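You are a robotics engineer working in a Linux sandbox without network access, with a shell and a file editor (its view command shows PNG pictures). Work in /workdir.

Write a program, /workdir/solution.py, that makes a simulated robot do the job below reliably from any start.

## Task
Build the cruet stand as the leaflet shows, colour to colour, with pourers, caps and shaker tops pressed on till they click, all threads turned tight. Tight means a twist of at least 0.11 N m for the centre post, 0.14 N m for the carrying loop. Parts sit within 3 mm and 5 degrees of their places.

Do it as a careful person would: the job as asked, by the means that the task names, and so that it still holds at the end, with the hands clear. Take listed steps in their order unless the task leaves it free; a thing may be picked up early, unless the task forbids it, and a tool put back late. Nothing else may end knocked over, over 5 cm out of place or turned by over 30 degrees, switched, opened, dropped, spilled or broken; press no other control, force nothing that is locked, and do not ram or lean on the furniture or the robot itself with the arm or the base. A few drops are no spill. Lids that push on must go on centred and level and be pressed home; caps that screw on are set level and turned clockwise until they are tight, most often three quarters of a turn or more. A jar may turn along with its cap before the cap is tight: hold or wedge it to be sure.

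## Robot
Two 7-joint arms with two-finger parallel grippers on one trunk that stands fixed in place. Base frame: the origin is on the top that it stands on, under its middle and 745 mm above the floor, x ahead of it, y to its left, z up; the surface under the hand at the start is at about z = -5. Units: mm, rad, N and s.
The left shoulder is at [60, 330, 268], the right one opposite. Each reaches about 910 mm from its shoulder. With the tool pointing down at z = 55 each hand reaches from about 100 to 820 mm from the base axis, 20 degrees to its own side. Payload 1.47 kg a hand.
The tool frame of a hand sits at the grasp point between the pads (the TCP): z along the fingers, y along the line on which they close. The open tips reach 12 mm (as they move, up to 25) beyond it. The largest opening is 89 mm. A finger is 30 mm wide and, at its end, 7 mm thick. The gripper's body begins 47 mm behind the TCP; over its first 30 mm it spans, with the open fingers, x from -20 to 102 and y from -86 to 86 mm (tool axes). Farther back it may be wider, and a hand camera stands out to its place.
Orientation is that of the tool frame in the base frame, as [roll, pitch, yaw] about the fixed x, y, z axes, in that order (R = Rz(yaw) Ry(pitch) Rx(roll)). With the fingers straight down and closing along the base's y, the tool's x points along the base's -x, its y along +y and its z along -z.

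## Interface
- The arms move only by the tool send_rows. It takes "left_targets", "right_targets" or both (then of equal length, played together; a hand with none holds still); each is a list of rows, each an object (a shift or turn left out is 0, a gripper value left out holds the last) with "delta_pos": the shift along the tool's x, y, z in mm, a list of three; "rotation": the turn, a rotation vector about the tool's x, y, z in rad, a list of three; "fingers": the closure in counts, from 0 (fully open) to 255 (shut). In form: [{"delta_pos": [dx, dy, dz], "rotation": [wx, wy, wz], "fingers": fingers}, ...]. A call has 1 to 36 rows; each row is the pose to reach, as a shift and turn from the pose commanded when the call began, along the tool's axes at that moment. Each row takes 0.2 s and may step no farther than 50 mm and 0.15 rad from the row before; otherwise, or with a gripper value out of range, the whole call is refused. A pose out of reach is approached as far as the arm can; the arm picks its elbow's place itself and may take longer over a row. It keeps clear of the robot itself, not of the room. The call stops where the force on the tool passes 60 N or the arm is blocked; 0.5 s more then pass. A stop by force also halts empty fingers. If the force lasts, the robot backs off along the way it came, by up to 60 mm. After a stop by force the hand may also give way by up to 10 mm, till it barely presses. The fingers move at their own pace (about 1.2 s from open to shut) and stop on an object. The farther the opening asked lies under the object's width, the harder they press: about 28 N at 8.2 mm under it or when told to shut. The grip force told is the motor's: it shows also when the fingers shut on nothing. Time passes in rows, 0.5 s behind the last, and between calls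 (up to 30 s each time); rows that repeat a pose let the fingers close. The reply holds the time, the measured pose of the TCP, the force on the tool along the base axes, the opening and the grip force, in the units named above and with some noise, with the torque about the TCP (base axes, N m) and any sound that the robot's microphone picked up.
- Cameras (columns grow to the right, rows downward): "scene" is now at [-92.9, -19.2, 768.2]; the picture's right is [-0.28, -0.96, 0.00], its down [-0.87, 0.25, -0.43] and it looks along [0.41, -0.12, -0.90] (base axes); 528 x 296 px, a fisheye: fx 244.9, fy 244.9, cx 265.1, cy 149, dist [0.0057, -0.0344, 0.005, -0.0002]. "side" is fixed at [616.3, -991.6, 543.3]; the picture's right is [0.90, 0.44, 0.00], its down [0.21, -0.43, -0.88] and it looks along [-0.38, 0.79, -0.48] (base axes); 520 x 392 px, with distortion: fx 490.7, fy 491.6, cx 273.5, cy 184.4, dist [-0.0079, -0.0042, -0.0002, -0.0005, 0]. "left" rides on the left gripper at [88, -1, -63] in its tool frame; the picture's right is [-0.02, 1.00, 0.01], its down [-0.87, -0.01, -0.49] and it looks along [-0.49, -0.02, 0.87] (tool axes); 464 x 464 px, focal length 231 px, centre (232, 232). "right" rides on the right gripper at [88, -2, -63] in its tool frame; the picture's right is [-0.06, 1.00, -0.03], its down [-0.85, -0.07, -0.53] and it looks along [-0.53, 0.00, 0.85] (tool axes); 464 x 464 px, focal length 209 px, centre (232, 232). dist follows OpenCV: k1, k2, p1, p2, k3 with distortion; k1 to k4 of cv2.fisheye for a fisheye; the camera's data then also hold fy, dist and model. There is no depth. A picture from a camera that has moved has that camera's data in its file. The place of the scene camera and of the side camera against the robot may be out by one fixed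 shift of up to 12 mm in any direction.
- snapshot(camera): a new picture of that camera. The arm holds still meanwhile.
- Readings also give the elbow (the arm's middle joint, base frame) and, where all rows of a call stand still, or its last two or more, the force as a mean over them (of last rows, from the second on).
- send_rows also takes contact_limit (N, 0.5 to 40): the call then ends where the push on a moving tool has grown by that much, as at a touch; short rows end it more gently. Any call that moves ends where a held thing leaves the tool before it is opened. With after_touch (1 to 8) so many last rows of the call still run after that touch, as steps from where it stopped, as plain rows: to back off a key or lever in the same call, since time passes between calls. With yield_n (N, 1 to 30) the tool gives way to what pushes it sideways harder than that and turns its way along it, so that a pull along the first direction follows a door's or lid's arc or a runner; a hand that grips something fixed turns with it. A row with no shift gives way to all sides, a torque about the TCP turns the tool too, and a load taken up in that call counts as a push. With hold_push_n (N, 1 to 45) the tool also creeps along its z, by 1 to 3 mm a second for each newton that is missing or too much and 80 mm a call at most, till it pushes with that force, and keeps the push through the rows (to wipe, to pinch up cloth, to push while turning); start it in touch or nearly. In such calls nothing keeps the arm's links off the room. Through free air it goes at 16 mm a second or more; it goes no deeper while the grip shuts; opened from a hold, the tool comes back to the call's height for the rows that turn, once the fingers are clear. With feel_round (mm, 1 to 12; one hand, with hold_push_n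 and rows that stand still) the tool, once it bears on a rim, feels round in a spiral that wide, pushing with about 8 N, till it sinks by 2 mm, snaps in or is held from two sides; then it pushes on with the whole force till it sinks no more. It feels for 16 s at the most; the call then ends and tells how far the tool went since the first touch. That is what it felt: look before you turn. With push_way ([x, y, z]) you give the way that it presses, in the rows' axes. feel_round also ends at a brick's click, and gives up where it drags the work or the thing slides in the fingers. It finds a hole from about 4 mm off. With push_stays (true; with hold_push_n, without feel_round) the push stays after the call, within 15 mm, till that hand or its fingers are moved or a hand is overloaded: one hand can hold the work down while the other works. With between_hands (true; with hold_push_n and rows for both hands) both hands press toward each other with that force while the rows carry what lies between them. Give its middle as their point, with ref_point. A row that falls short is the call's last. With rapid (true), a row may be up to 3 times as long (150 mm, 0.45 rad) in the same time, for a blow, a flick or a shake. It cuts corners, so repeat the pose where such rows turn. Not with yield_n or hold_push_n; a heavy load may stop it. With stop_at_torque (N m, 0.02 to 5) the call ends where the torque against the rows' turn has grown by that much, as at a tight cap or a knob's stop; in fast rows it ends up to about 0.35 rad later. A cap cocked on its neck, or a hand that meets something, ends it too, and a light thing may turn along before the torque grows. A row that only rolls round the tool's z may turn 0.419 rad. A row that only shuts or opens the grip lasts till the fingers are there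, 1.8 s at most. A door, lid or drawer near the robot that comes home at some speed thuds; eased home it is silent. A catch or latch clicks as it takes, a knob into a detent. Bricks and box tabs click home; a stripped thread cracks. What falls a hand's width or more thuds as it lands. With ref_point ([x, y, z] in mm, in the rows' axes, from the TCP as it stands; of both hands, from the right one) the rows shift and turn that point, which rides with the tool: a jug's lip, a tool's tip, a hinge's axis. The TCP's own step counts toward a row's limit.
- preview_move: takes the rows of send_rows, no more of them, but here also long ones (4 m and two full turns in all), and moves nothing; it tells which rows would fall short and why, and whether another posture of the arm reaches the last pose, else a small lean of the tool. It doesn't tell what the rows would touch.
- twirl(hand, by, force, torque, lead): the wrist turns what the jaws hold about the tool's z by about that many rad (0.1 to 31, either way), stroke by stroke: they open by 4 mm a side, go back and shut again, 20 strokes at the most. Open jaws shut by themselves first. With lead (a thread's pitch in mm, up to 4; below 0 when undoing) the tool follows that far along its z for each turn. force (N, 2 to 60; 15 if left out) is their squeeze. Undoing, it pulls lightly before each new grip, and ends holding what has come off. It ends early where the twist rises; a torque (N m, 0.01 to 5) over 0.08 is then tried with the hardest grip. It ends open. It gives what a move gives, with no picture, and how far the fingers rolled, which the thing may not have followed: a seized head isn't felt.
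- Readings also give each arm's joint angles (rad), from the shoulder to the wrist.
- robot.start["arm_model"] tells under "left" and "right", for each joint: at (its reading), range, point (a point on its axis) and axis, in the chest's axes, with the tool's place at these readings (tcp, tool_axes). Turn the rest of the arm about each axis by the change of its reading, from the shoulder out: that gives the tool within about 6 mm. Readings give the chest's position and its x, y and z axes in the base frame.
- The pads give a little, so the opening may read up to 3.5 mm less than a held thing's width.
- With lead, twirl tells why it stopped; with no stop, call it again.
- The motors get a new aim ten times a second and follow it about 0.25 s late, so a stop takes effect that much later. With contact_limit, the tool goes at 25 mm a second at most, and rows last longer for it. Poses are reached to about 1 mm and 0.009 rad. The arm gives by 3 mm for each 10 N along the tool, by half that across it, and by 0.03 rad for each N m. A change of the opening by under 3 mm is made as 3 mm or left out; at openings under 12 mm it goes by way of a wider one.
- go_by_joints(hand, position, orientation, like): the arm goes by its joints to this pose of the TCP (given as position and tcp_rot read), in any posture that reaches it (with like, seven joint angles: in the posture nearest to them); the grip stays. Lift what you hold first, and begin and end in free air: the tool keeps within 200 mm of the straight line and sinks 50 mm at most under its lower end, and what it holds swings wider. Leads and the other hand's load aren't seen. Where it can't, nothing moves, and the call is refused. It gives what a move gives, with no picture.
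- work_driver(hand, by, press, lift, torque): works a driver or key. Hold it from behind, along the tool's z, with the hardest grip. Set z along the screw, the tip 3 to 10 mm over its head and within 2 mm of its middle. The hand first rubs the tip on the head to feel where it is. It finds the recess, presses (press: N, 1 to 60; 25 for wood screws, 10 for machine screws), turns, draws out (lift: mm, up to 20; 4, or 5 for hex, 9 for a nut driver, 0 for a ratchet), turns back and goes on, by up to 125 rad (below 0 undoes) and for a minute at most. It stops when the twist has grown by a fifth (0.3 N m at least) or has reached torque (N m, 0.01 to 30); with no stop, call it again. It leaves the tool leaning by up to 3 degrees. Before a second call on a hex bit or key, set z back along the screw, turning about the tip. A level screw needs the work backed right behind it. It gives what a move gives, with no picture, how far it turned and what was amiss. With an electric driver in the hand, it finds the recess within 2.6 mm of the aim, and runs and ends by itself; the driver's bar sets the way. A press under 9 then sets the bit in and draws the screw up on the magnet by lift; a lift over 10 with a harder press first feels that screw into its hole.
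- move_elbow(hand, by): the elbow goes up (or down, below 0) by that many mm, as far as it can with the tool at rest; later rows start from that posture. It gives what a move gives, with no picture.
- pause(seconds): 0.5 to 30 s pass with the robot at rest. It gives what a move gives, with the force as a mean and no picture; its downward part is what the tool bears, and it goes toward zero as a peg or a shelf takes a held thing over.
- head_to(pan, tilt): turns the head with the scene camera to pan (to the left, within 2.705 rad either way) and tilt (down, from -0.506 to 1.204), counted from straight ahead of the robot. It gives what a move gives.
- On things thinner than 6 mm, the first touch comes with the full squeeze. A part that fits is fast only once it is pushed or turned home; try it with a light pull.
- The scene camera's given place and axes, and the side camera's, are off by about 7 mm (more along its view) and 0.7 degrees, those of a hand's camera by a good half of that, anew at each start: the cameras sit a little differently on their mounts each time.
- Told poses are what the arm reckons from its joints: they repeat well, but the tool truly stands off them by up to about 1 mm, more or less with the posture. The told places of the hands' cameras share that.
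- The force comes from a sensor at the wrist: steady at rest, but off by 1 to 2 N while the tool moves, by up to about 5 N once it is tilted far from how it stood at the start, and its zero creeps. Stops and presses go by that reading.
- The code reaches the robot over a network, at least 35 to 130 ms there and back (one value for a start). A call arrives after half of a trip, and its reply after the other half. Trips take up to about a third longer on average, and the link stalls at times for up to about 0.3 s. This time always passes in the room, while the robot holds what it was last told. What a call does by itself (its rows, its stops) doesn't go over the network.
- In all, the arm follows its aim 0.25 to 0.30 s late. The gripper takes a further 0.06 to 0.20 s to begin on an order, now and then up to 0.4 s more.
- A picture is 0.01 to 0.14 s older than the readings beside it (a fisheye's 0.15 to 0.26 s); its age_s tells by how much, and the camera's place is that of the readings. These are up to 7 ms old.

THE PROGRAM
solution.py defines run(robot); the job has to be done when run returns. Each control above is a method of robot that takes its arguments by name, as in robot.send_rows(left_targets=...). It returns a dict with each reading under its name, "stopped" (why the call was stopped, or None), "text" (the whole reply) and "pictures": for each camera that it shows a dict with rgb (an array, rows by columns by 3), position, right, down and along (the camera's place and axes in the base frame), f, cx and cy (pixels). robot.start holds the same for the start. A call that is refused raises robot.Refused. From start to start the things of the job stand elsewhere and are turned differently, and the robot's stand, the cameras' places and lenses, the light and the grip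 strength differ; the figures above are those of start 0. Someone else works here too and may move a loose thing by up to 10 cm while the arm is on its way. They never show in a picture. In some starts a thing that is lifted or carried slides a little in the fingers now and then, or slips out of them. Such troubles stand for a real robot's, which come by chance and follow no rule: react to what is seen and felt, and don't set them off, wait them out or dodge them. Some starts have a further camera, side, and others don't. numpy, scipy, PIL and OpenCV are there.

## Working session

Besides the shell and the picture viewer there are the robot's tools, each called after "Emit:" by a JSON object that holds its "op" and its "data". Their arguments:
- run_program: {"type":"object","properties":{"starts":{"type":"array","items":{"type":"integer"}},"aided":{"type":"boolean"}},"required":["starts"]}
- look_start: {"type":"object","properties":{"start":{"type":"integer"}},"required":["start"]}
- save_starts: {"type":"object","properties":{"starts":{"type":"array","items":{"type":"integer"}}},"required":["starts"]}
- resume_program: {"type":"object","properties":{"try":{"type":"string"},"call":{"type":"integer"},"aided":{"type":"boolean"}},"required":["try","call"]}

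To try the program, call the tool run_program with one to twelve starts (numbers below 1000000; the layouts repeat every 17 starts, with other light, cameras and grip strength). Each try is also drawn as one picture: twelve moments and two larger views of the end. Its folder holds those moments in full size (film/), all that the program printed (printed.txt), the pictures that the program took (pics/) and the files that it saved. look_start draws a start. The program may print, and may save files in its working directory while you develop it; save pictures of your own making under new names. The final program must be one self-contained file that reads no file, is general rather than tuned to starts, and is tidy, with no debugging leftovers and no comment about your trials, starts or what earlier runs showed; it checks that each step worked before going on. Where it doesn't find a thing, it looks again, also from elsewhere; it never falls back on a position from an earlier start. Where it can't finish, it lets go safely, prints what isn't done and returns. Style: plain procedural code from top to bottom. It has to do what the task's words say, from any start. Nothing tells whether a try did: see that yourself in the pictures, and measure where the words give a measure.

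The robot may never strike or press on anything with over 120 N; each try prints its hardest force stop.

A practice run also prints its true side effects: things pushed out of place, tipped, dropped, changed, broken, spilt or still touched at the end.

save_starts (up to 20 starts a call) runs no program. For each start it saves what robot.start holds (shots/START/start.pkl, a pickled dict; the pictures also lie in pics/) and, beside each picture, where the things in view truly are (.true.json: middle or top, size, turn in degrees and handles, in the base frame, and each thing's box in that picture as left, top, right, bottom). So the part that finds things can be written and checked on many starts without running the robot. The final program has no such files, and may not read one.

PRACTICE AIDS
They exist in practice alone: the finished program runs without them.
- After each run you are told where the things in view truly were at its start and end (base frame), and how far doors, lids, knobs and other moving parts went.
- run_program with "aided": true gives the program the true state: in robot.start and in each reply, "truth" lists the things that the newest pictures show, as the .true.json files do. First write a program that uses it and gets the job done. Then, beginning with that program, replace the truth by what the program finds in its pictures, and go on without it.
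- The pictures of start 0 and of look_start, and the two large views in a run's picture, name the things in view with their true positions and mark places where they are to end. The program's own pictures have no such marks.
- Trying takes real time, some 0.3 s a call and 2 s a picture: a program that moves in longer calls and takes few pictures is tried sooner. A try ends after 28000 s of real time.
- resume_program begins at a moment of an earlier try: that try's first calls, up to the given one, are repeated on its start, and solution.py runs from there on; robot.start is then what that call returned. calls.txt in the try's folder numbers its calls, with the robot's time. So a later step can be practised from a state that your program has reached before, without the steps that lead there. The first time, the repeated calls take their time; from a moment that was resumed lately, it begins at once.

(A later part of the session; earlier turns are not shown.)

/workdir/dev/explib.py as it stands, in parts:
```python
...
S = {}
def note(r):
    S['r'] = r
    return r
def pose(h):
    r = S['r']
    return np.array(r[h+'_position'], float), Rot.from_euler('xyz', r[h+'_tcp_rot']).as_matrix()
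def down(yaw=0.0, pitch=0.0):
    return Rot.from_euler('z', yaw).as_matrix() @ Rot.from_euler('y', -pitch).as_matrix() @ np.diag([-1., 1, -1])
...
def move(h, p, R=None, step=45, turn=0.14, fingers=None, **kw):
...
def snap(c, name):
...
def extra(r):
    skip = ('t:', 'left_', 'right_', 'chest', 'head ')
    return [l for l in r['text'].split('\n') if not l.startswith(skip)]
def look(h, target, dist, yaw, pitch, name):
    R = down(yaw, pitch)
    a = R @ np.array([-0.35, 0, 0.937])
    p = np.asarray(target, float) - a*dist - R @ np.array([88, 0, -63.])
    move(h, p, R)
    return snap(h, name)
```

Emit:
{"op": "run_program", "data": {"starts": [0], "aided": true}}

```text
start 0: the program ran to its end; ended at 18 s after 22 calls; force stops 0; side effects: none; picture: runs/003_start0/film.png
truly, at the start (base frame, mm): ring plate middle [413.0, 128.0, 17.0], turned -36.0 degrees; wooden sleeve middle [365.0, -325.0, 48.0], turned 89.0 degrees; soy cruet middle [495.0, -334.0, 54.0], turned -63.0 degrees; vinegar cruet middle [370.0, -596.0, 54.0], turned -5.0 degrees; chilli cruet middle [286.0, 279.0, 54.0], turned -12.0 degrees; sesame cruet middle [419.0, -445.0, 54.0], turned -16.0 degrees; pepper shaker middle [294.0, 144.0, 42.0], turned 29.0 degrees; spice shaker middle [519.0, -486.0, 42.0], turned 120.0 degrees; centre post middle [318.0, -8.0, 75.0], turned -154.0 degrees; carrying loop middle [470.0, -197.0, 12.0], turned -103.0 degrees; black pourer middle [236.0, -595.0, 16.0], turned -125.0 degrees; black spout cap middle [101.0, 128.0, 5.0], turned -81.0 degrees; blue pourer middle [240.0, 105.0, 16.0], turned 180.0 degrees; blue spout cap middle [144.0, -606.0, 4.0], turned 154.0 degrees; red pourer middle [271.0, -379.0, 16.0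], turned 69.0 degrees; red spout cap middle [147.0, 275.0, 13.0], turned 70.0 degrees
truly, at the end (base frame, mm): ring plate middle [413.0, 128.0, 17.0], turned -36.0 degrees; wooden sleeve middle [365.0, -325.0, 48.0], turned 89.0 degrees; soy cruet middle [495.0, -334.0, 54.0], turned -63.0 degrees; vinegar cruet middle [370.0, -596.0, 54.0], turned -5.0 degrees; chilli cruet middle [286.0, 279.0, 54.0], turned -12.0 degrees; sesame cruet middle [419.0, -445.0, 54.0], turned -16.0 degrees; pepper shaker middle [294.0, 144.0, 42.0], turned 29.0 degrees; spice shaker middle [519.0, -486.0, 42.0], turned 120.0 degrees; centre post middle [318.0, -8.0, 75.0], turned -154.0 degrees; carrying loop middle [470.0, -197.0, 12.0], turned -103.0 degrees; black pourer middle [236.0, -595.0, 16.0], turned -125.0 degrees; black spout cap middle [101.0, 128.0, 5.0], turned -81.0 degrees; blue pourer middle [240.0, 105.0, 16.0], turned 180.0 degrees; blue spout cap middle [144.0, -606.0, 4.0], turned 154.0 degrees; red pourer middle [271.0, -379.0, 16.0], turned 69.0 degrees; red spout cap middle [147.0, 275.0, 13.0], turned 70.0 degrees
; short by 308.0 mm and 0.0 rad; no clear posture reaches the last pose from here)', 'right hand would fall short': 'row 1 (row 1: the arm is stretched; short by 308.0 mm and 0.0 rad; no clear posture reaches the last pose from here)', 'truth': [{'name': 'ring plate', 'centre': [413.0, 128.0, 17.0], 'size': [171.0, 153.0, 12.0], 'yaw': -36.0, 'tilt': 0, 'foot_top_z': [11.0, 23.0]}, {'name': 'wooden sleeve', 'centre': [365.0, -325.0, 48.0], 'size': [24.0, 23.0, 89.0], 'yaw': 89.0, 'tilt': 0, 'foot_top_z': [3.0, 93.0]}, {'name': 'soy cruet', 'centre': [495.0, -334.0, 54.0], 'size': [40.0, 40.0, 102.0], 'yaw': -63.0, 'tilt': 0, 'foot_top_z': [3.0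, 105.0]}, {'name': 'vinegar cruet', 'centre': [370.0, -596.0, 54.0], 'size': [40.0, 40.0, 102.0], 'yaw': -5.0, 'tilt': 0, 'foot_top_z': [3.0, 105.0]}, {'name': 'chilli cruet', 'centre': [286.0, 279.0, 54.0], 'size': [40.0, 40.0, 102.0], 'yaw': -12.0, 'tilt': 0, 'foot_top_z': [3.0, 105.0]}, {'name': 'sesame cruet', 'centre': [419.0, -445.0, 54.0], 'size': [40.0, 40.0, 102.0], 'yaw': -16.0, 'tilt': 0, 'foot_top_z': [3.0, 105.0]}, {'name': 'pepper shaker', 'centre': [294.0, 144.0, 42.0], 'size': [40.0, 40.0, 78.0], 'yaw': 29.0, 'tilt': 0, 'foot_top_z': [3.0, 81.0]}, {'name': 'spice shaker', 'centre': [519.0, -486.0, 42.0], 'size': [40.0, 40.0, 78.0], 'yaw': 120.0, 'tilt': 0, 'foot_top_z': [3.0, 81.0]}, {'name': 'centre post', 'centre': [318.0, -8.0, 75.0], 'size': [28.0, 27.0, 143.0], 'yaw': -154.0, 'tilt': 0, 'foot_top_z': [3.0, 146.0]}, {'name': 'carrying loop', 'centre': [470.0, -197.0, 12.0], 'size': [45.0, 26.0, 57.0], 'yaw': -103.0, 'tilt': 104, 'foot_top_z': [-7.0, 31.0]}, {'name': 'black pourer', 'centre': [236.0, -595.0, 16.0], 'size': [25.0, 25.0, 39.0], 'yaw': -125.0, 'tilt': 90, 'foot_top_z': [3.0, 28.0]}, {'name': 'black spout cap', 'centre': [101.0, 128.0, 5.0], 'size': [19.0, 19.0, 23.0], 'yaw': -81.0, 'tilt': 90, 'foot_top_z': [-5.0, 14.0]}, {'name': 'blue pourer', 'centre': [240.0, 105.0, 16.0], 'size': [25.0, 25.0, 39.0], 'yaw': 180.0, 'tilt': 90, 'foot_top_z': [3.0, 28.0]}, {'name': 'blue spout cap', 'centre': [144.0, -606.0, 4.0], 'size': [19.0, 19.0, 23.0], 'yaw': 154.0, 'tilt': 88, 'foot_top_z': [-8.0, 17.0]}, {'name': 'red pourer', 'centre': [271.0, -379.0, 16.0], 'size': [25.0, 25.0, 39.0], 'yaw': 69.0, 'tilt': 90, 'foot_top_z': [3.0, 28.0]}, {'name': 'red spout cap', 'centre': [147.0, 275.0, 13.0], 'size': [19.0, 19.0, 23.0], 'yaw': 70.0, 'tilt': 90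, 'foot_top_z': [3.0, 22.0]}], 'pictures': {}}
```

```bash
cd /workdir; ls runs/003_start0 runs/003_start0/pics; cut -c1-900 runs/003_start0/printed.txt | grep -v "^\[{'name"; head -5 runs/003_start0/calls.txt | cut -c1-300
cat > dev/mont.py <<'EOF'
import sys, pickle, cv2, numpy as np
# usage: mont.py out cols scale [rot] files...
out, cols, sc = sys.argv[1], int(sys.argv[2]), float(sys.argv[3])
fs = sys.argv[4:]; rot=False; crop=None
if fs[0]=='rot': rot=True; fs=fs[1:]
if fs[0].startswith('crop='): crop=list(map(int,fs[0][5:].split(','))); fs=fs[1:]
ims=[]
for f in fs:
    im = pickle.load(open(f,'rb'))['rgb'][:,:,::-1].copy() if f.endswith('pkl') else cv2.imread(f)
    if crop: im=im[crop[1]:crop[3],crop[0]:crop[2]]
    if rot: im=im[::-1,::-1].copy()
    im=cv2.resize(im,None,fx=sc,fy=sc,interpolation=cv2.INTER_CUBIC)
    cv2.putText(im,f.split('/')[-1][:-4],(4,14),0,0.5,(0,255,255),1)
    ims.append(im)
H=max(i.shape[0] for i in ims); W=max(i.shape[1] for i in ims)
ims=[np.pad(i,((0,H-i.shape[0]),(0,W-i.shape[1]),(0,0))) for i in ims]
while len(ims)%cols: ims.append(np.zeros_like(ims[0]))
cv2.imwrite(out,np.vstack([np.hstack(ims[i:i+cols]) for i in range(0,len(ims),cols)]))
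EOF
python3 dev/mont.py /tmp/m.png 3 1.2 rot runs/003_start0/l{2,1,0,5,4,3,8,7,6}.pkl
```

```text
runs/003_start0:
a0.pkl
calls.txt
film
film.png
l0.pkl
l1.pkl
l2.pkl
l3.pkl
l4.pkl
l5.pkl
l6.pkl
l7.pkl
l8.pkl
pics
printed.txt
solution.py

runs/003_start0/pics:
000_left.json
000_left.png
000_right.json
000_right.png
000_scene.json
000_scene.png
000_side.json
000_side.png
002_right.json
002_right.png
003_right.json
003_right.png
005_right.json
005_right.png
008_right.json
008_right.png
010_right.json
010_right.png
012_right.json
012_right.png
015_right.json
015_right.png
017_right.json
017_right.png
019_right.json
019_right.png
022_right.json
022_right.png
024_right.json
024_right.png
['Refused', 'start']
move right [400 -60 320] err [-0.3  0.2 -0.2] [-0.0006  0.002  -0.0005] None 1.2 [-0.2, 0.0, -0.1]
dict_keys(['stopped', 'text', 't', 'left_position', 'left_tcp_rot', 'left_contact_force', 'left_wrist_torque', 'left_width', 'left_grip_force', 'left_joint angles', 'left_elbow', 'right_position', 'right_tcp_rot', 'right_contact_force', 'right_wrist_torque', 'right_width', 'right_grip_force', 'right_joint angles', 'right_elbow', "right joints allow a turn about the tool's z of", 'chest position', 'chest axes', 'head pan, tilt', 'truth', 'pictures']) [] ["right joints allow a turn about the tool's z of: [6.283, -0.698]"] 0.7497398853302002
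dict_keys(['stopped', 'text', 'taken', 'truth', 'pictures']) taken 0.3773517608642578
move right [ 573. -130.  290.] err [0.6 0.2 0. ] [-0.0002 -0.003  -0.0007] None 2.9 [-0.3, -0.5, -0.3]
move right [563. -30. 290.] err [ 0.2 -0.9  0.2] [0.0026 0.0053 0.0015] None 5.1 [0.3, 0.0, 0.3]
move right [553.  70. 290.] err [-1.4  0.5  0.5] [ 0.0008 -0.0029 -0.0001] None 6.5 [-0.5, -0.2, -0.1]
move right [ 523. -130.  220.] err [1.5 1.2 0. ] [ 0.0008 -0.0029 -0.0001] None 9.0 [-0.1, -0.4, -0.1]
move right [513. -30. 220.] err [-0.2 -1.6  0.2] [ 0.0008 -0.0029 -0.0001] None 11.1 [0.5, -0.1, 0.3]
move right [503.  70. 220.] err [-0.2  0.5 -0.3] [-0.0038  0.0067  0.0007] None 12.3 [-0.1, -0.4, -0.4]
move right [ 483. -130.  190.] err [-0.3  0.8 -0.6] [-0.0024  0.0018  0.0012] None 14.8 [0.1, -0.3, -0.1]
move right [473. -30. 190.] err [ 0.9 -1.2  1. ] [ 0.0055 -0.0075 -0.0005] None 16.9 [-0.3, -0.5, -0.2]
move right [463.  70. 190.] err [-0.8  0.5 -1.1] [-0.0016  0.0029 -0.0052] None 18.1 [-0.1, -0.4, 0.1]
{'stopped': None, 'text': 'right hand would fall short: row 1 (row 1: the arm is stretched; short by 308.0 mm and 0.0 rad; no clear posture reaches the last pose from here)', 'right hand would fall short': 'row 1 (row 1: the arm is stretched; short by 308.0 mm and 0.0 rad; no clear posture reaches the last pose from here)', 'truth': [{'name': 'ring plate', 'centre': [413.0, 128.0, 17.0], 'size': [171.0, 153.0, 12.0], 'yaw': -36.0, 'tilt': 0, 'foot_top_z': [11.0, 23.0]}, {'name': 'wooden sleeve', 'centre': [365.0, -325.0, 48.0], 'size': [24.0, 23.0, 89.0], 'yaw': 89.0, 'tilt': 0, 'foot_top_z': [3.0, 93.0]}, {'name': 'soy cruet', 'centre': [495.0, -334.0, 54.0], 'size': [40.0, 40.0, 102.0], 'yaw': -63.0, 'tilt': 0, 'foot_top_z': [3.0, 105.0]}, {'name': 'vinegar cruet', 'centre': [370.0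, -596.0, 54.0], 'size': [40.0, 40.0, 102.0], 'yaw': -5.0, 'tilt': 0, 'foot_top_z': [3.0, 105.0]}, {'name'
1 1.2 s send_rows
2 1.3 s snapshot
3 1.3 s snapshot
4 2.9 s send_rows
5 3.0 s snapshot
```

View /tmp/m.png

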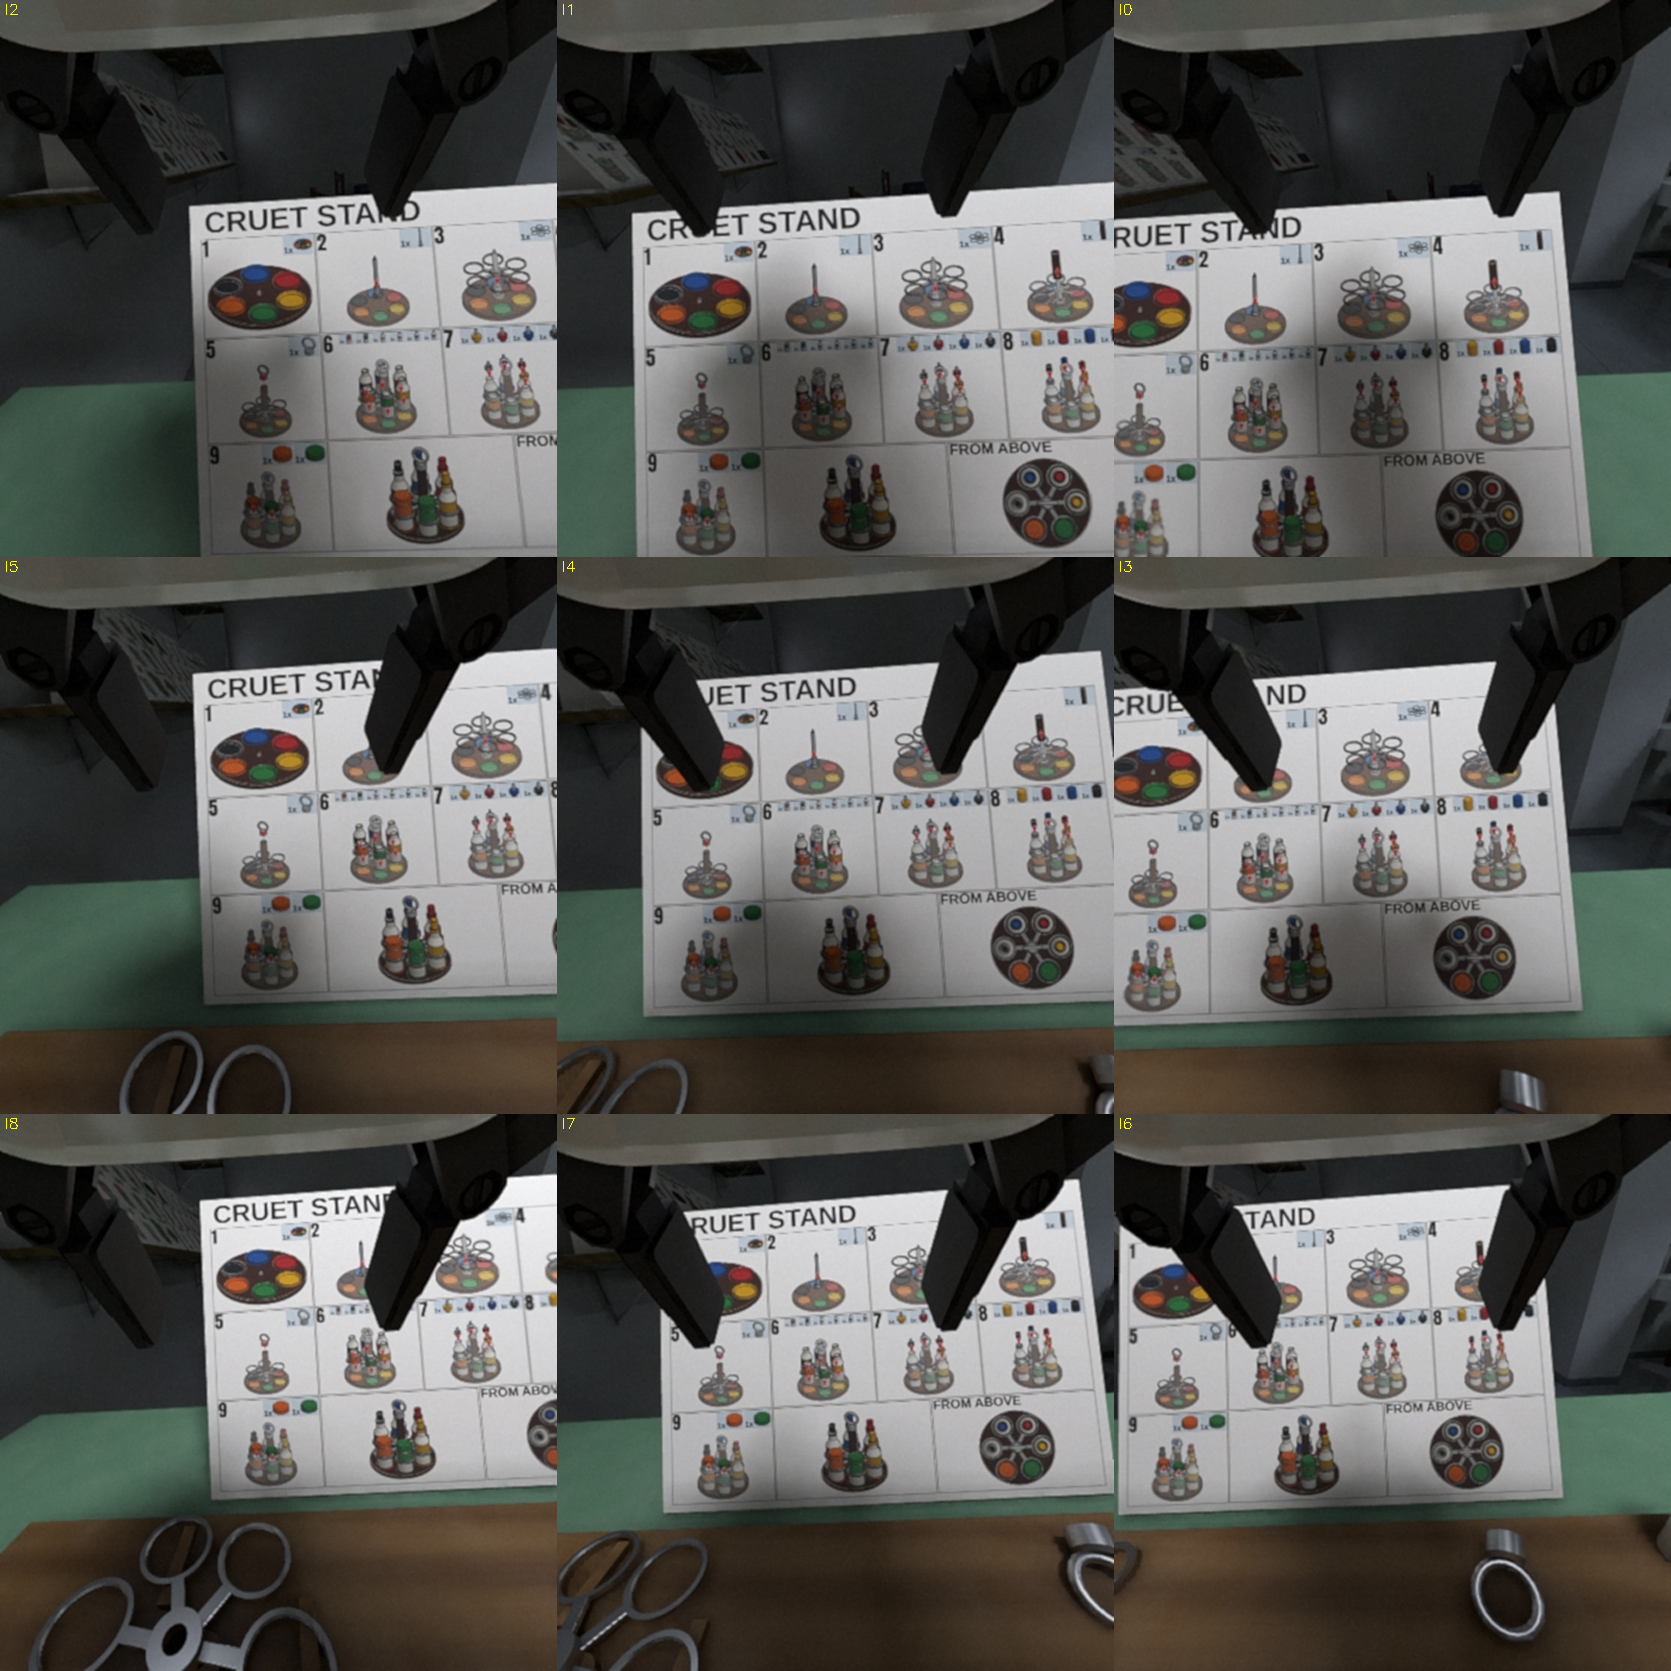

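Emit:
{"op": "save_starts", "data": {"starts": [17,18,19,20,21,22,23,24,25,26,27,28,29,30,31,32,33,34,37,51]}}

```text
shots/17: start.pkl, pics/000_scene.true.json, pics/000_right.true.json, pics/000_left.true.json, pics/000_side.true.json
shots/18: start.pkl, pics/000_scene.true.json, pics/000_right.true.json, pics/000_left.true.json, pics/000_side.true.json
shots/19: start.pkl, pics/000_scene.true.json, pics/000_right.true.json, pics/000_left.true.json, pics/000_side.true.json
shots/20: start.pkl, pics/000_scene.true.json, pics/000_right.true.json, pics/000_left.true.json, pics/000_side.true.json
shots/21: start.pkl, pics/000_scene.true.json, pics/000_right.true.json, pics/000_left.true.json, pics/000_side.true.json
shots/22: start.pkl, pics/000_scene.true.json, pics/000_right.true.json, pics/000_left.true.json, pics/000_side.true.json
shots/23: start.pkl, pics/000_scene.true.json, pics/000_right.true.json, pics/000_left.true.json, pics/000_side.true.json
shots/24: start.pkl, pics/000_scene.true.json, pics/000_right.true.json, pics/000_left.true.json, pics/000_side.true.json
shots/25: start.pkl, pics/000_scene.true.json, pics/000_right.true.json, pics/000_left.true.json, pics/000_side.true.json
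shots/26: start.pkl, pics/000_scene.true.json, pics/000_right.true.json, pics/000_left.true.json, pics/000_side.true.json
shots/27: start.pkl, pics/000_scene.true.json, pics/000_right.true.json, pics/000_left.true.json, pics/000_side.true.json
shots/28: start.pkl, pics/000_scene.true.json, pics/000_right.true.json, pics/000_left.true.json, pics/000_side.true.json
shots/29: start.pkl, pics/000_scene.true.json, pics/000_right.true.json, pics/000_left.true.json, pics/000_side.true.json
shots/30: start.pkl, pics/000_scene.true.json, pics/000_right.true.json, pics/000_left.true.json, pics/000_side.true.json
shots/31: start.pkl, pics/000_scene.true.json, pics/000_right.true.json, pics/000_left.true.json, pics/000_side.true.json
shots/32: start.pkl, pics/000_scene.true.json, pics/000_right.true.json, pics/000_left.true.json, pics/000_side.true.json
shots/33: start.pkl, pics/000_scene.true.json, pics/000_right.true.json, pics/000_left.true.json, pics/000_side.true.json
shots/34: start.pkl, pics/000_scene.true.json, pics/000_right.true.json, pics/000_left.true.json, pics/000_side.true.json
shots/37: start.pkl, pics/000_scene.true.json, pics/000_right.true.json, pics/000_left.true.json, pics/000_side.true.json
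shots/51: start.pkl, pics/000_scene.true.json, pics/000_right.true.json, pics/000_left.true.json, pics/000_side.true.json
```

```bash
cd /workdir
cat > dev/truth.py <<'EOF'
import json,glob
def truth(s):
    T={}
    for f in glob.glob(f'/workdir/shots/{s}/pics/*.true.json'):
        for t in json.load(open(f))['things']: T[t['name']]=t
    return T
EOF
cd dev; python3 -c "
from truth import *
for a,b,c in ((0,17,34),(12,29,29)):
    A,B,C=truth(a),truth(b),truth(c)
    for n in sorted(A):
        print(n,*[(X[n]['centre'],X[n]['yaw'],X[n]['tilt']) for X in (A,B,C) if n in X])
"
```

```text
black pourer ([236.0, -595.0, 16.0], -125.0, 90) ([236.0, -595.0, 16.0], -126.0, 90) ([236.0, -594.0, 16.0], -125.0, 90)
black spout cap ([101.0, 128.0, 5.0], -81.0, 90)
blue pourer ([240.0, 105.0, 16.0], 180.0, 90) ([240.0, 105.0, 16.0], 178.0, 90) ([240.0, 106.0, 16.0], 178.0, 90)
blue spout cap ([144.0, -606.0, 4.0], 154.0, 88) ([134.0, -601.0, 4.0], 138.0, 90) ([127.0, -599.0, 4.0], -35.0, 88)
carrying loop ([470.0, -197.0, 12.0], -103.0, 104) ([470.0, -197.0, 12.0], -103.0, 104) ([470.0, -197.0, 12.0], -103.0, 104)
centre post ([318.0, -8.0, 75.0], -154.0, 0) ([318.0, -8.0, 75.0], -154.0, 0) ([318.0, -8.0, 75.0], -154.0, 0)
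chilli cruet ([286.0, 279.0, 54.0], -12.0, 0) ([286.0, 279.0, 54.0], -12.0, 0) ([286.0, 279.0, 54.0], -12.0, 0)
pepper shaker ([294.0, 144.0, 42.0], 29.0, 0) ([294.0, 144.0, 42.0], 29.0, 0) ([294.0, 144.0, 42.0], 29.0, 0)
red pourer ([271.0, -379.0, 16.0], 69.0, 90) ([271.0, -379.0, 16.0], 70.0, 90) ([271.0, -379.0, 16.0], 70.0, 90)
red spout cap ([147.0, 275.0, 13.0], 70.0, 90) ([147.0, 275.0, 13.0], 70.0, 90)
ring plate ([413.0, 128.0, 17.0], -36.0, 0) ([413.0, 128.0, 17.0], -36.0, 0) ([413.0, 128.0, 17.0], -37.0, 0)
sesame cruet ([419.0, -445.0, 54.0], -16.0, 0) ([419.0, -445.0, 54.0], -16.0, 0) ([419.0, -445.0, 54.0], -16.0, 0)
soy cruet ([495.0, -334.0, 54.0], -63.0, 0) ([495.0, -334.0, 54.0], -63.0, 0) ([495.0, -334.0, 54.0], -63.0, 0)
spice shaker ([519.0, -486.0, 42.0], 120.0, 0) ([519.0, -486.0, 42.0], 120.0, 0) ([519.0, -486.0, 42.0], 120.0, 0)
vinegar cruet ([370.0, -596.0, 54.0], -5.0, 0) ([370.0, -596.0, 54.0], -5.0, 0) ([370.0, -596.0, 54.0], -5.0, 0)
wooden sleeve ([365.0, -325.0, 48.0], 89.0, 0) ([365.0, -325.0, 48.0], 89.0, 0) ([365.0, -325.0, 48.0], 89.0, 0)
black pourer ([116.0, -515.0, 5.0], -64.0, 90) ([116.0, -515.0, 5.0], -64.0, 90) ([116.0, -515.0, 5.0], -64.0, 90)
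black spout cap ([117.0, 169.0, 2.0], -76.0, 90) ([117.0, 169.0, 2.0], -76.0, 90) ([117.0, 169.0, 2.0], -76.0, 90)
blue pourer ([119.0, 23.0, 5.0], -73.0, 90) ([119.0, 23.0, 5.0], -73.0, 90) ([119.0, 23.0, 5.0], -73.0, 90)
blue spout cap ([332.0, -448.0, 10.0], -11.0, 90) ([332.0, -448.0, 10.0], -11.0, 90) ([332.0, -448.0, 10.0], -11.0, 90)
carrying loop ([508.0, -251.0, 9.0], 16.0, 104) ([508.0, -251.0, 9.0], 16.0, 104) ([508.0, -251.0, 9.0], 16.0, 104)
centre post ([371.0, 30.0, 72.0], 153.0, 0) ([371.0, 30.0, 72.0], 153.0, 0) ([371.0, 30.0, 72.0], 153.0, 0)
chilli cruet ([435.0, 252.0, 51.0], -126.0, 0) ([435.0, 252.0, 51.0], -126.0, 0) ([435.0, 252.0, 51.0], -126.0, 0)
pepper shaker ([538.0, -323.0, 39.0], -154.0, 0) ([538.0, -323.0, 39.0], -154.0, 0) ([538.0, -323.0, 39.0], -154.0, 0)
red pourer ([167.0, -581.0, 5.0], 166.0, 90) ([167.0, -581.0, 5.0], 166.0, 90) ([167.0, -581.0, 5.0], 166.0, 90)
red spout cap ([211.0, 189.0, 10.0], -50.0, 90) ([211.0, 189.0, 10.0], -50.0, 90) ([211.0, 189.0, 10.0], -50.0, 90)
ring plate ([457.0, 140.0, 14.0], -156.0, 0) ([457.0, 140.0, 14.0], -156.0, 0) ([457.0, 140.0, 14.0], -156.0, 0)
sesame cruet ([488.0, -565.0, 51.0], -157.0, 0) ([488.0, -565.0, 51.0], -157.0, 0) ([488.0, -565.0, 51.0], -157.0, 0)
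soy cruet ([361.0, 390.0, 12.0], 6.0, 90) ([360.0, 393.0, 12.0], 6.0, 90) ([360.0, 393.0, 12.0], 6.0, 90)
spice shaker ([491.0, -470.0, 39.0], -3.0, 0) ([491.0, -470.0, 39.0], -3.0, 0) ([491.0, -470.0, 39.0], -3.0, 0)
vinegar cruet ([666.0, -431.0, 12.0], 94.0, 90) ([668.0, -430.0, 12.0], 94.0, 90) ([668.0, -430.0, 12.0], 94.0, 90)
wooden sleeve ([480.0, -91.0, 45.0], -35.0, 0) ([480.0, -91.0, 45.0], -35.0, 0) ([480.0, -91.0, 45.0], -35.0, 0)
```

```bash
cd /workdir/dev; python3 -c "
from truth import *
import numpy as np
for s in range(17):
    T={}
    for k in (s,s+17,s+34): T.update(truth(k))
    out=[]
    for n,t in T.items():
        c=np.array(t['centre'][:2])
        d=min(np.linalg.norm(c-[60,330]),np.linalg.norm(c-[60,-330]))
        if d<200 or np.linalg.norm(c)<170 or (('cruet' in n or 'shaker' in n or 'post' in n or 'sleeve' in n) and t['tilt']>2): out.append((n,t['centre'],int(d),t['yaw'],t['tilt']))
    print(s,out)
import pickle
print([ (s,'side' in pickle.load(open(f'../shots/{s}/start.pkl','rb'))['pictures']) for s in range(17,35)])
"
cat > e2.py <<'EOF'
def run(robot):
    S['robot'] = robot; note(robot.start)
    B = np.array([308, -158, 15.])
    k = 0
    for yaw, pitch, dist in ((0,-0.36,330),(0,0,260),(0,0.5,250),(0.8,0,260),(1.6,0,280),(1.6,-0.36,260),(-0.6,-0.2,300),(0.6,0.6,180),(0.6,0.9,150)):
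        p = look('right', B, dist, yaw, pitch, 'b%d' % k); k += 1
        print(S['r']['right_joint angles'], extra(S['r']))
    def ups(h):
        p, R = pose(h); move(h, [p[0], p[1], 220], R)
    ups('right')
    for name, t, views in (
        ('loop', [470,-197,12], ((0,-0.3,150),(0,0.7,150),(1.2,0.4,150))),
        ('sleeve', [365,-325,60], ((0,-0.3,170),(-0.6,0.7,160))),
        ('pourer', [271,-379,16], ((0,-0.3,140),(1.2,0.7,140),(-0.6,0.6,140))),
        ('top', [335,-400,8], ((0,-0.3,150),(0.5,0.7,150))),
        ('cruet', [419,-445,70], ((0,-0.3,170),(0.3,0.9,170))),
        ('shaker', [519,-486,60], ((1.0,-0.3,170),(1.4,0.8,170))),
        ('cap', [144,-606,4], ((0,-0.3,140),(-0.6,0.7,140),(1.0,0.7,140))),
        ('post', [318,-8,100], ((1.2,-0.3,190),(1.2,1.0,170))),
        ):
        for i, (yaw, pitch, dist) in enumerate(views):
            R = down(yaw, pitch)
            a = R @ np.array([-0.35, 0, 0.937])
            p = np.asarray(t, float) - a*dist - R @ np.array([88, 0, -63.])
            p[2] = max(p[2], 45)
            move('right', [p[0], p[1], 220], R)
            move('right', p, R)
            snap('right', name+str(i))
            print(S['r']['right_joint angles'], extra(S['r']))
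            ups('right')
    move('right', [350,-300,300], down())
    for i, (yaw, pitch, dist) in enumerate(((0,-0.3,230),(-0.8,0.3,220),(-1.4,0.7,220))):
        look('left', [413,128,17], dist, yaw, pitch, 'plate%d' % i)
        print(S['r']['left_joint angles'], extra(S['r']))
EOF
cat explib.py e2.py > ../solution.py
```

```text
0 [('black spout cap', [101.0, 128.0, 5.0], 206, -81.0, 90), ('red spout cap', [147.0, 275.0, 13.0], 102, 70.0, 90), ('yellow spout cap', [200.0, -317.0, 13.0], 140, -158.0, 90)]
1 [('blue pourer', [140.0, 171.0, 12.0], 177, -82.0, 90), ('red pourer', [97.0, -152.0, 12.0], 181, 121.0, 90), ('red spout cap', [105.0, 484.0, 9.0], 160, -19.0, 90)]
2 [('blue pourer', [200.0, 372.0, 8.0], 146, 134.0, 90), ('blue spout cap', [127.0, -99.0, 5.0], 240, 162.0, 90), ('red spout cap', [155.0, 450.0, 5.0], 153, 163.0, 90)]
3 [('black pourer', [173.0, -435.0, 5.0], 154, -120.0, 90), ('black spout cap', [195.0, 214.0, 10.0], 177, 28.0, 90), ('blue pourer', [150.0, 45.0, 5.0], 298, 163.0, 90), ('blue spout cap', [82.0, -427.0, 2.0], 99, 151.0, 90), ('red spout cap', [152.0, 310.0, 2.0], 94, 178.0, 88)]
4 [('black pourer', [133.0, -470.0, 7.0], 157, 131.0, 90), ('black spout cap', [95.0, 111.0, 4.0], 221, -32.0, 90), ('blue pourer', [146.0, -46.0, 7.0], 296, 101.0, 90), ('red spout cap', [88.0, 225.0, 4.0], 108, -96.0, 90)]
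5 [('blue pourer', [203.0, -231.0, 11.0], 173, 162.0, 90), ('red pourer', [57.0, -109.0, 3.0], 221, -145.0, 90), ('red spout cap', [135.0, 468.0, 0.0], 157, 77.0, 90)]
6 [('blue spout cap', [147.0, -412.0, 4.0], 119, -70.0, 90), ('black spout cap', [199.0, 233.0, 12.0], 169, 4.0, 90)]
7 [('black pourer', [189.0, -326.0, 14.0], 129, -131.0, 90), ('blue pourer', [87.0, 223.0, 6.0], 110, 74.0, 90), ('blue spout cap', [102.0, -215.0, 3.0], 122, -90.0, 90), ('red pourer', [210.0, -392.0, 14.0], 162, -150.0, 90), ('red spout cap', [211.0, 386.0, 11.0], 161, 112.0, 90)]
8 [('black pourer', [159.0, -18.0, 20.0], 327, 43.0, 90), ('black spout cap', [121.0, 206.0, 17.0], 138, -18.0, 90), ('blue spout cap', [182.0, -414.0, 17.0], 148, 161.0, 90), ('red spout cap', [77.0, 72.0, 9.0], 258, 13.0, 90)]
9 [('blue pourer', [124.0, -94.0, 9.0], 244, 117.0, 90), ('blue spout cap', [144.0, -448.0, 14.0], 144, -34.0, 90), ('red pourer', [156.0, -401.0, 17.0], 119, 141.0, 90), ('red spout cap', [187.0, 283.0, 14.0], 135, 68.0, 90)]
10 [('sesame cruet', [668.0, -429.0, 15.0], 616, -83.0, 90)]
11 [('blue pourer', [189.0, 195.0, 7.0], 186, -112.0, 90), ('blue spout cap', [184.0, -341.0, 12.0], 124, 124.0, 90), ('red spout cap', [198.0, 365.0, 3.0], 142, 58.0, 88)]
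12 [('soy cruet', [360.0, 393.0, 12.0], 306, 6.0, 90), ('vinegar cruet', [668.0, -430.0, 12.0], 616, 94.0, 90), ('black pourer', [116.0, -515.0, 5.0], 193, -64.0, 90), ('black spout cap', [117.0, 169.0, 2.0], 170, -76.0, 90), ('blue pourer', [119.0, 23.0, 5.0], 312, -73.0, 90)]
13 [('blue pourer', [173.0, 453.0, 12.0], 167, 93.0, 90)]
14 [('black spout cap', [189.0, 254.0, 13.0], 149, -65.0, 90), ('blue pourer', [146.0, -24.0, 6.0], 317, 154.0, 116), ('red spout cap', [254.0, -319.0, 13.0], 194, -77.0, 90)]
15 [('black spout cap', [226.0, 224.0, 16.0], 196, 135.0, 90), ('blue pourer', [139.0, -149.0, 11.0], 197, 95.0, 90), ('blue spout cap', [165.0, -413.0, 16.0], 133, 166.0, 90), ('red pourer', [124.0, -449.0, 11.0], 135, 123.0, 90), ('red spout cap', [203.0, 316.0, 16.0], 143, -147.0, 90)]
16 [('black spout cap', [164.0, 232.0, 7.0], 142, 114.0, 88), ('red spout cap', [246.0, -390.0, 16.0], 195, -124.0, 90), ('yellow pourer', [121.0, 78.0, 11.0], 259, 136.0, 90)]
[(17, True), (18, True), (19, True), (20, True), (21, True), (22, True), (23, True), (24, True), (25, True), (26, True), (27, True), (28, True), (29, True), (30, True), (31, True), (32, True), (33, True), (34, True)]
```

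Emit:
{"op": "run_program", "data": {"starts": [0], "aided": true}}

```text
start 0: the program ran to its end; ended at 105 s after 102 calls; force stops 0; side effects: none; picture: runs/005_start0/film.png
truly, at the start (base frame, mm): ring plate middle [413.0, 128.0, 17.0], turned -36.0 degrees; wooden sleeve middle [365.0, -325.0, 48.0], turned 89.0 degrees; soy cruet middle [495.0, -334.0, 54.0], turned -63.0 degrees; vinegar cruet middle [370.0, -596.0, 54.0], turned -5.0 degrees; chilli cruet middle [286.0, 279.0, 54.0], turned -12.0 degrees; sesame cruet middle [419.0, -445.0, 54.0], turned -16.0 degrees; pepper shaker middle [294.0, 144.0, 42.0], turned 29.0 degrees; spice shaker middle [519.0, -486.0, 42.0], turned 120.0 degrees; centre post middle [318.0, -8.0, 75.0], turned -154.0 degrees; carrying loop middle [470.0, -197.0, 12.0], turned -103.0 degrees; black pourer middle [236.0, -595.0, 16.0], turned -125.0 degrees; black spout cap middle [101.0, 128.0, 5.0], turned -81.0 degrees; blue pourer middle [240.0, 105.0, 16.0], turned 180.0 degrees; blue spout cap middle [144.0, -606.0, 4.0], turned 154.0 degrees; red pourer middle [271.0, -379.0, 16.0], turned 69.0 degrees; red spout cap middle [147.0, 275.0, 13.0], turned 70.0 degrees
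truly, at the end (base frame, mm): ring plate middle [413.0, 128.0, 17.0], turned -36.0 degrees; wooden sleeve middle [365.0, -325.0, 48.0], turned 89.0 degrees; soy cruet middle [495.0, -334.0, 54.0], turned -63.0 degrees; vinegar cruet middle [370.0, -596.0, 54.0], turned -5.0 degrees; chilli cruet middle [286.0, 279.0, 54.0], turned -12.0 degrees; sesame cruet middle [428.0, -445.0, 54.0], turned -15.0 degrees; pepper shaker middle [294.0, 144.0, 42.0], turned 29.0 degrees; spice shaker middle [519.0, -486.0, 42.0], turned 120.0 degrees; centre post middle [318.0, -8.0, 75.0], turned -154.0 degrees; carrying loop middle [470.0, -197.0, 12.0], turned -103.0 degrees; black pourer middle [236.0, -595.0, 16.0], turned -125.0 degrees; black spout cap middle [101.0, 128.0, 5.0], turned -81.0 degrees; blue pourer middle [240.0, 105.0, 16.0], turned 180.0 degrees; blue spout cap middle [144.0, -606.0, 4.0], turned 154.0 degrees; red pourer middle [271.0, -379.0, 16.0], turned 69.0 degrees; red spout cap middle [147.0, 275.0, 13.0], turned 70.0 degrees
14    0.2648 -1.4407] None 89.2 [-0.3, 0.1, -0.4]
move right [ 136.4 -617.9   81.3] err [ 17.9  17.6 139.1] [-0.1407  0.2642 -1.4347] None 90.0 [-0.2, 0.0, -0.4]
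[0.063, -2.019, -0.864, 2.772, -1.168, 1.81, -3.063] ['right hand out of reach, approached as far as the arm can: row 1 (row 1: joint 2, 7 at its end (1 is at the shoulder); short by 13.0 mm and 0.122 rad)', "right joints allow a turn about the tool's z of: [6.283, 0.0]"]
move right [ 154.3 -600.3  220. ] err [-0.1  0.   0.4] [0. 0. 0.] None 90.8 [0.0, 0.0, -0.3]
move right [337.8  42.8 220. ] err [-132.1 -462.1   -0.5] [ 0.1803 -0.5609 -1.1053] None 92.5 [-0.1, 0.1, -0.3]
move right [337.8  42.8 203.5] err [-132.1 -462.2   16.3] [ 0.1827 -0.5617 -1.1073] None 93.3 [0.0, 0.2, -0.2]
[0.342, -1.81, -0.384, 2.981, -0.627, 1.763, -2.965] ["right hand out of reach, approached as far as the arm can: row 1 (row 1: the arm would meet the robot's body; short by 44.0 mm and 0.122 rad)", "right joints allow a turn about the tool's z of: [0.0, -0.524]"]
move right [ 205.7 -419.4  220. ] err [ 0.   0.  -0.2] [-0.0001  0.002  -0.    ] None 94.1 [0.0, 0.2, -0.3]
move right [294.2 -69.2 220. ] err [-8.850e+01 -3.502e+02 -2.000e-01] [-0.6021  0.5709 -1.1836] None 94.9 [-0.1, -0.1, -0.4]
move right [294.2 -69.2 176. ] err [ -88.5 -350.2   43.8] [-0.6021  0.5709 -1.1836] None 95.7 [-0.1, 0.2, -0.3]
[0.342, -1.81, -0.384, 2.981, -0.627, 1.763, -2.965] ["right hand out of reach, approached as far as the arm can: row 1 (row 1: the arm would meet the robot's body; short by 33.0 mm and 0.14 rad)", "right joints allow a turn about the tool's z of: [0.0, -0.524]"]
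move right [ 205.7 -419.4  220. ] err [ 0.1  0.  -0.2] [0. 0. 0.] None 96.8 [0.1, 0.0, -0.4]
move right [ 350 -300  300] err [-142.5 -117.4  -79.2] [-0.1606 -0.228   0.0365] None 97.6 [0.0, -0.1, -0.4]
move left [465.2 128.  160.5] err [-1.   0.4 -0.2] [-0.0015  0.004   0.0021] None 100.4 [0.2, -0.2, 0.0]
[-1.602, -0.799, 1.695, 1.869, 0.791, 1.578, 2.985] ["left joints allow a turn about the tool's z of: [6.283, -0.175]"]
move left [390.9 150.8 157. ] err [ 1.3 -0.4  0.3] [ 0.001  -0.0039 -0.0005] None 103.5 [0.4, 0.0, -0.2]
[-0.641, -0.784, 1.072, 2.651, 1.08, 0.929, 2.021] ["left joints allow a turn about the tool's z of: [6.283, -1.047]"]
move left [398.8 210.6 133.6] err [-1.  -0.4 -0.2] [ 0.0024 -0.0024 -0.0023] None 105.3 [-0.4, 0.1, -0.2]
[-0.709, -0.33, 0.702, 2.69, 1.169, 1.018, 0.894] ["left joints allow a turn about the tool's z of: [4.014, -2.269]"]
```

```bash
cd /workdir; ls runs
```

```text
003_start0
005_start0
```

```bash
cd /workdir; python3 dev/mont.py /tmp/m.png 4 1.3 rot crop=82,10,382,290 runs/005_start0/{loop?,sleeve?,pourer?,top?,cruet?,shaker?,cap?,plate?}.pkl; python3 dev/mont.py /tmp/m2.png 3 1.1 rot crop=32,0,432,320 runs/005_start0/b?.pkl; grep -v "^move" runs/005_start0/printed.txt | cut -c1-220 | head -26
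```

```text
[0.881, -0.148, -0.442, 2.082, 0.093, 1.518, -2.712] ["right joints allow a turn about the tool's z of: [5.76, -0.349]"]
[0.859, -0.581, -0.223, 2.649, -0.145, 1.066, -2.398] ["right joints allow a turn about the tool's z of: [6.283, -1.571]"]
[0.97, -1.164, 0.262, 3.126, -0.251, 0.946, -1.909] ["right joints allow a turn about the tool's z of: [1.047, -1.745]"]
[1.159, -0.639, -0.51, 2.634, -0.321, 1.108, -3.06] ["right joints allow a turn about the tool's z of: [6.283, -0.873]"]
[2.257, -1.689, -0.89, 2.478, -1.077, 2.072, -3.061] ["right joints allow a turn about the tool's z of: [6.283, -0.175]"]
[2.662, -1.356, -1.171, 2.206, -1.072, 2.105, -2.899] ["right joints allow a turn about the tool's z of: [6.283, -0.349]"]
[1.911, -1.293, -1.021, 2.386, -0.782, 1.651, -1.246] ["right joints allow a turn about the tool's z of: [5.236, -2.269]"]
[1.456, -1.916, -1.189, 3.163, -1.571, 1.593, -2.154] ['right hand out of reach, approached as far as the arm can: row 10 (row 10: joint 4 at its end (1 is at the shoulder); short by 8.0 mm and 0.087 rad)', "right joints
[1.456, -1.894, -1.182, 3.157, -1.564, 1.576, -2.149] ['right hand out of reach, approached as far as the arm can: row 1 (row 1: joint 4 at its end (1 is at the shoulder); short by 11.0 mm and 0.105 rad)', "right joints 
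[2.354, -1.337, -1.607, 1.756, -1.101, 1.669, -2.185] ["right joints allow a turn about the tool's z of: [5.76, -0.873]"]
[1.77, -1.218, -1.478, 2.798, -2.096, 1.243, -1.491] ["right joints allow a turn about the tool's z of: [4.887, -2.094]"]
[2.091, -2.026, -0.949, 2.374, -1.536, 1.901, -3.063] ['right hand out of reach, approached as far as the arm can: row 1 (row 1: joint 2, 7 at its end (1 is at the shoulder); short by 32.0 mm and 0.035 rad)', "right join
[1.873, -1.599, -1.229, 2.15, -1.136, 2.046, -2.138] ["right joints allow a turn about the tool's z of: [6.283, -1.047]"]
[1.492, -1.47, -0.93, 3.07, -1.557, 1.817, -1.171] ["right joints allow a turn about the tool's z of: [4.189, -1.745]"]
[1.421, -1.662, -1.388, 2.527, -1.237, 1.957, -2.267] ["right joints allow a turn about the tool's z of: [6.109, -0.873]"]
[1.166, -2.016, -0.819, 2.649, -0.925, 2.007, -3.061] ['right hand out of reach, approached as far as the arm can: row 1 (row 1: joint 2, 7 at its end (1 is at the shoulder); short by 26.0 mm and 0.122 rad)', "right join
[1.126, -2.03, -0.405, 3.163, -1.065, 2.018, -1.702] ['right hand out of reach, approached as far as the arm can: row 1 (row 1: joint 2, 4 at its end (1 is at the shoulder); short by 15.0 mm and 0.0 rad)', "right joints 
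[1.587, -1.696, -1.372, 2.299, -1.314, 2.021, -2.332] ["right joints allow a turn about the tool's z of: [6.109, -0.698]"]
[0.794, -2.025, -0.955, 2.836, -1.117, 1.653, -3.058] ['right hand out of reach, approached as far as the arm can: row 1 (row 1: joint 2, 7 at its end (1 is at the shoulder); short by 41.0 mm and 0.07 rad)', "right joint
[1.71, -1.155, -1.461, 1.916, -0.998, 1.789, -2.63] ["right joints allow a turn about the tool's z of: [6.283, -0.524]"]
[0.702, -2.021, -1.157, 2.805, -1.379, 1.417, -3.058] ['right hand out of reach, approached as far as the arm can: row 1 (row 1: joint 2, 7 at its end (1 is at the shoulder); short by 34.0 mm and 0.087 rad)', "right join
[1.574, -2.021, -0.843, 2.384, -1.522, 2.087, -3.061] ['right hand out of reach, approached as far as the arm can: row 1 (row 1: joint 2, 7 at its end (1 is at the shoulder); short by 19.0 mm and 0.105 rad)', "right join
[1.58, -2.016, -0.843, 2.374, -1.513, 2.084, -3.058] ['right hand out of reach, approached as far as the arm can: row 1 (row 1: joint 2, 7 at its end (1 is at the shoulder); short by 16.0 mm and 0.122 rad)', "right joint
[0.712, -1.88, -1.349, 2.529, -1.55, 2.246, -3.061] ["right joints allow a turn about the tool's z of: [6.109, 0.0]"]
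[0.051, -2.026, -0.867, 2.782, -1.175, 1.812, -3.053] ['right hand out of reach, approached as far as the arm can: row 1 (row 1: joint 2, 7 at its end (1 is at the shoulder); short by 33.0 mm and 0.07 rad)', "right joint
[0.063, -2.019, -0.864, 2.772, -1.168, 1.81, -3.063] ['right hand out of reach, approached as far as the arm can: row 1 (row 1: joint 2, 7 at its end (1 is at the shoulder); short by 13.0 mm and 0.122 rad)', "right joint
```

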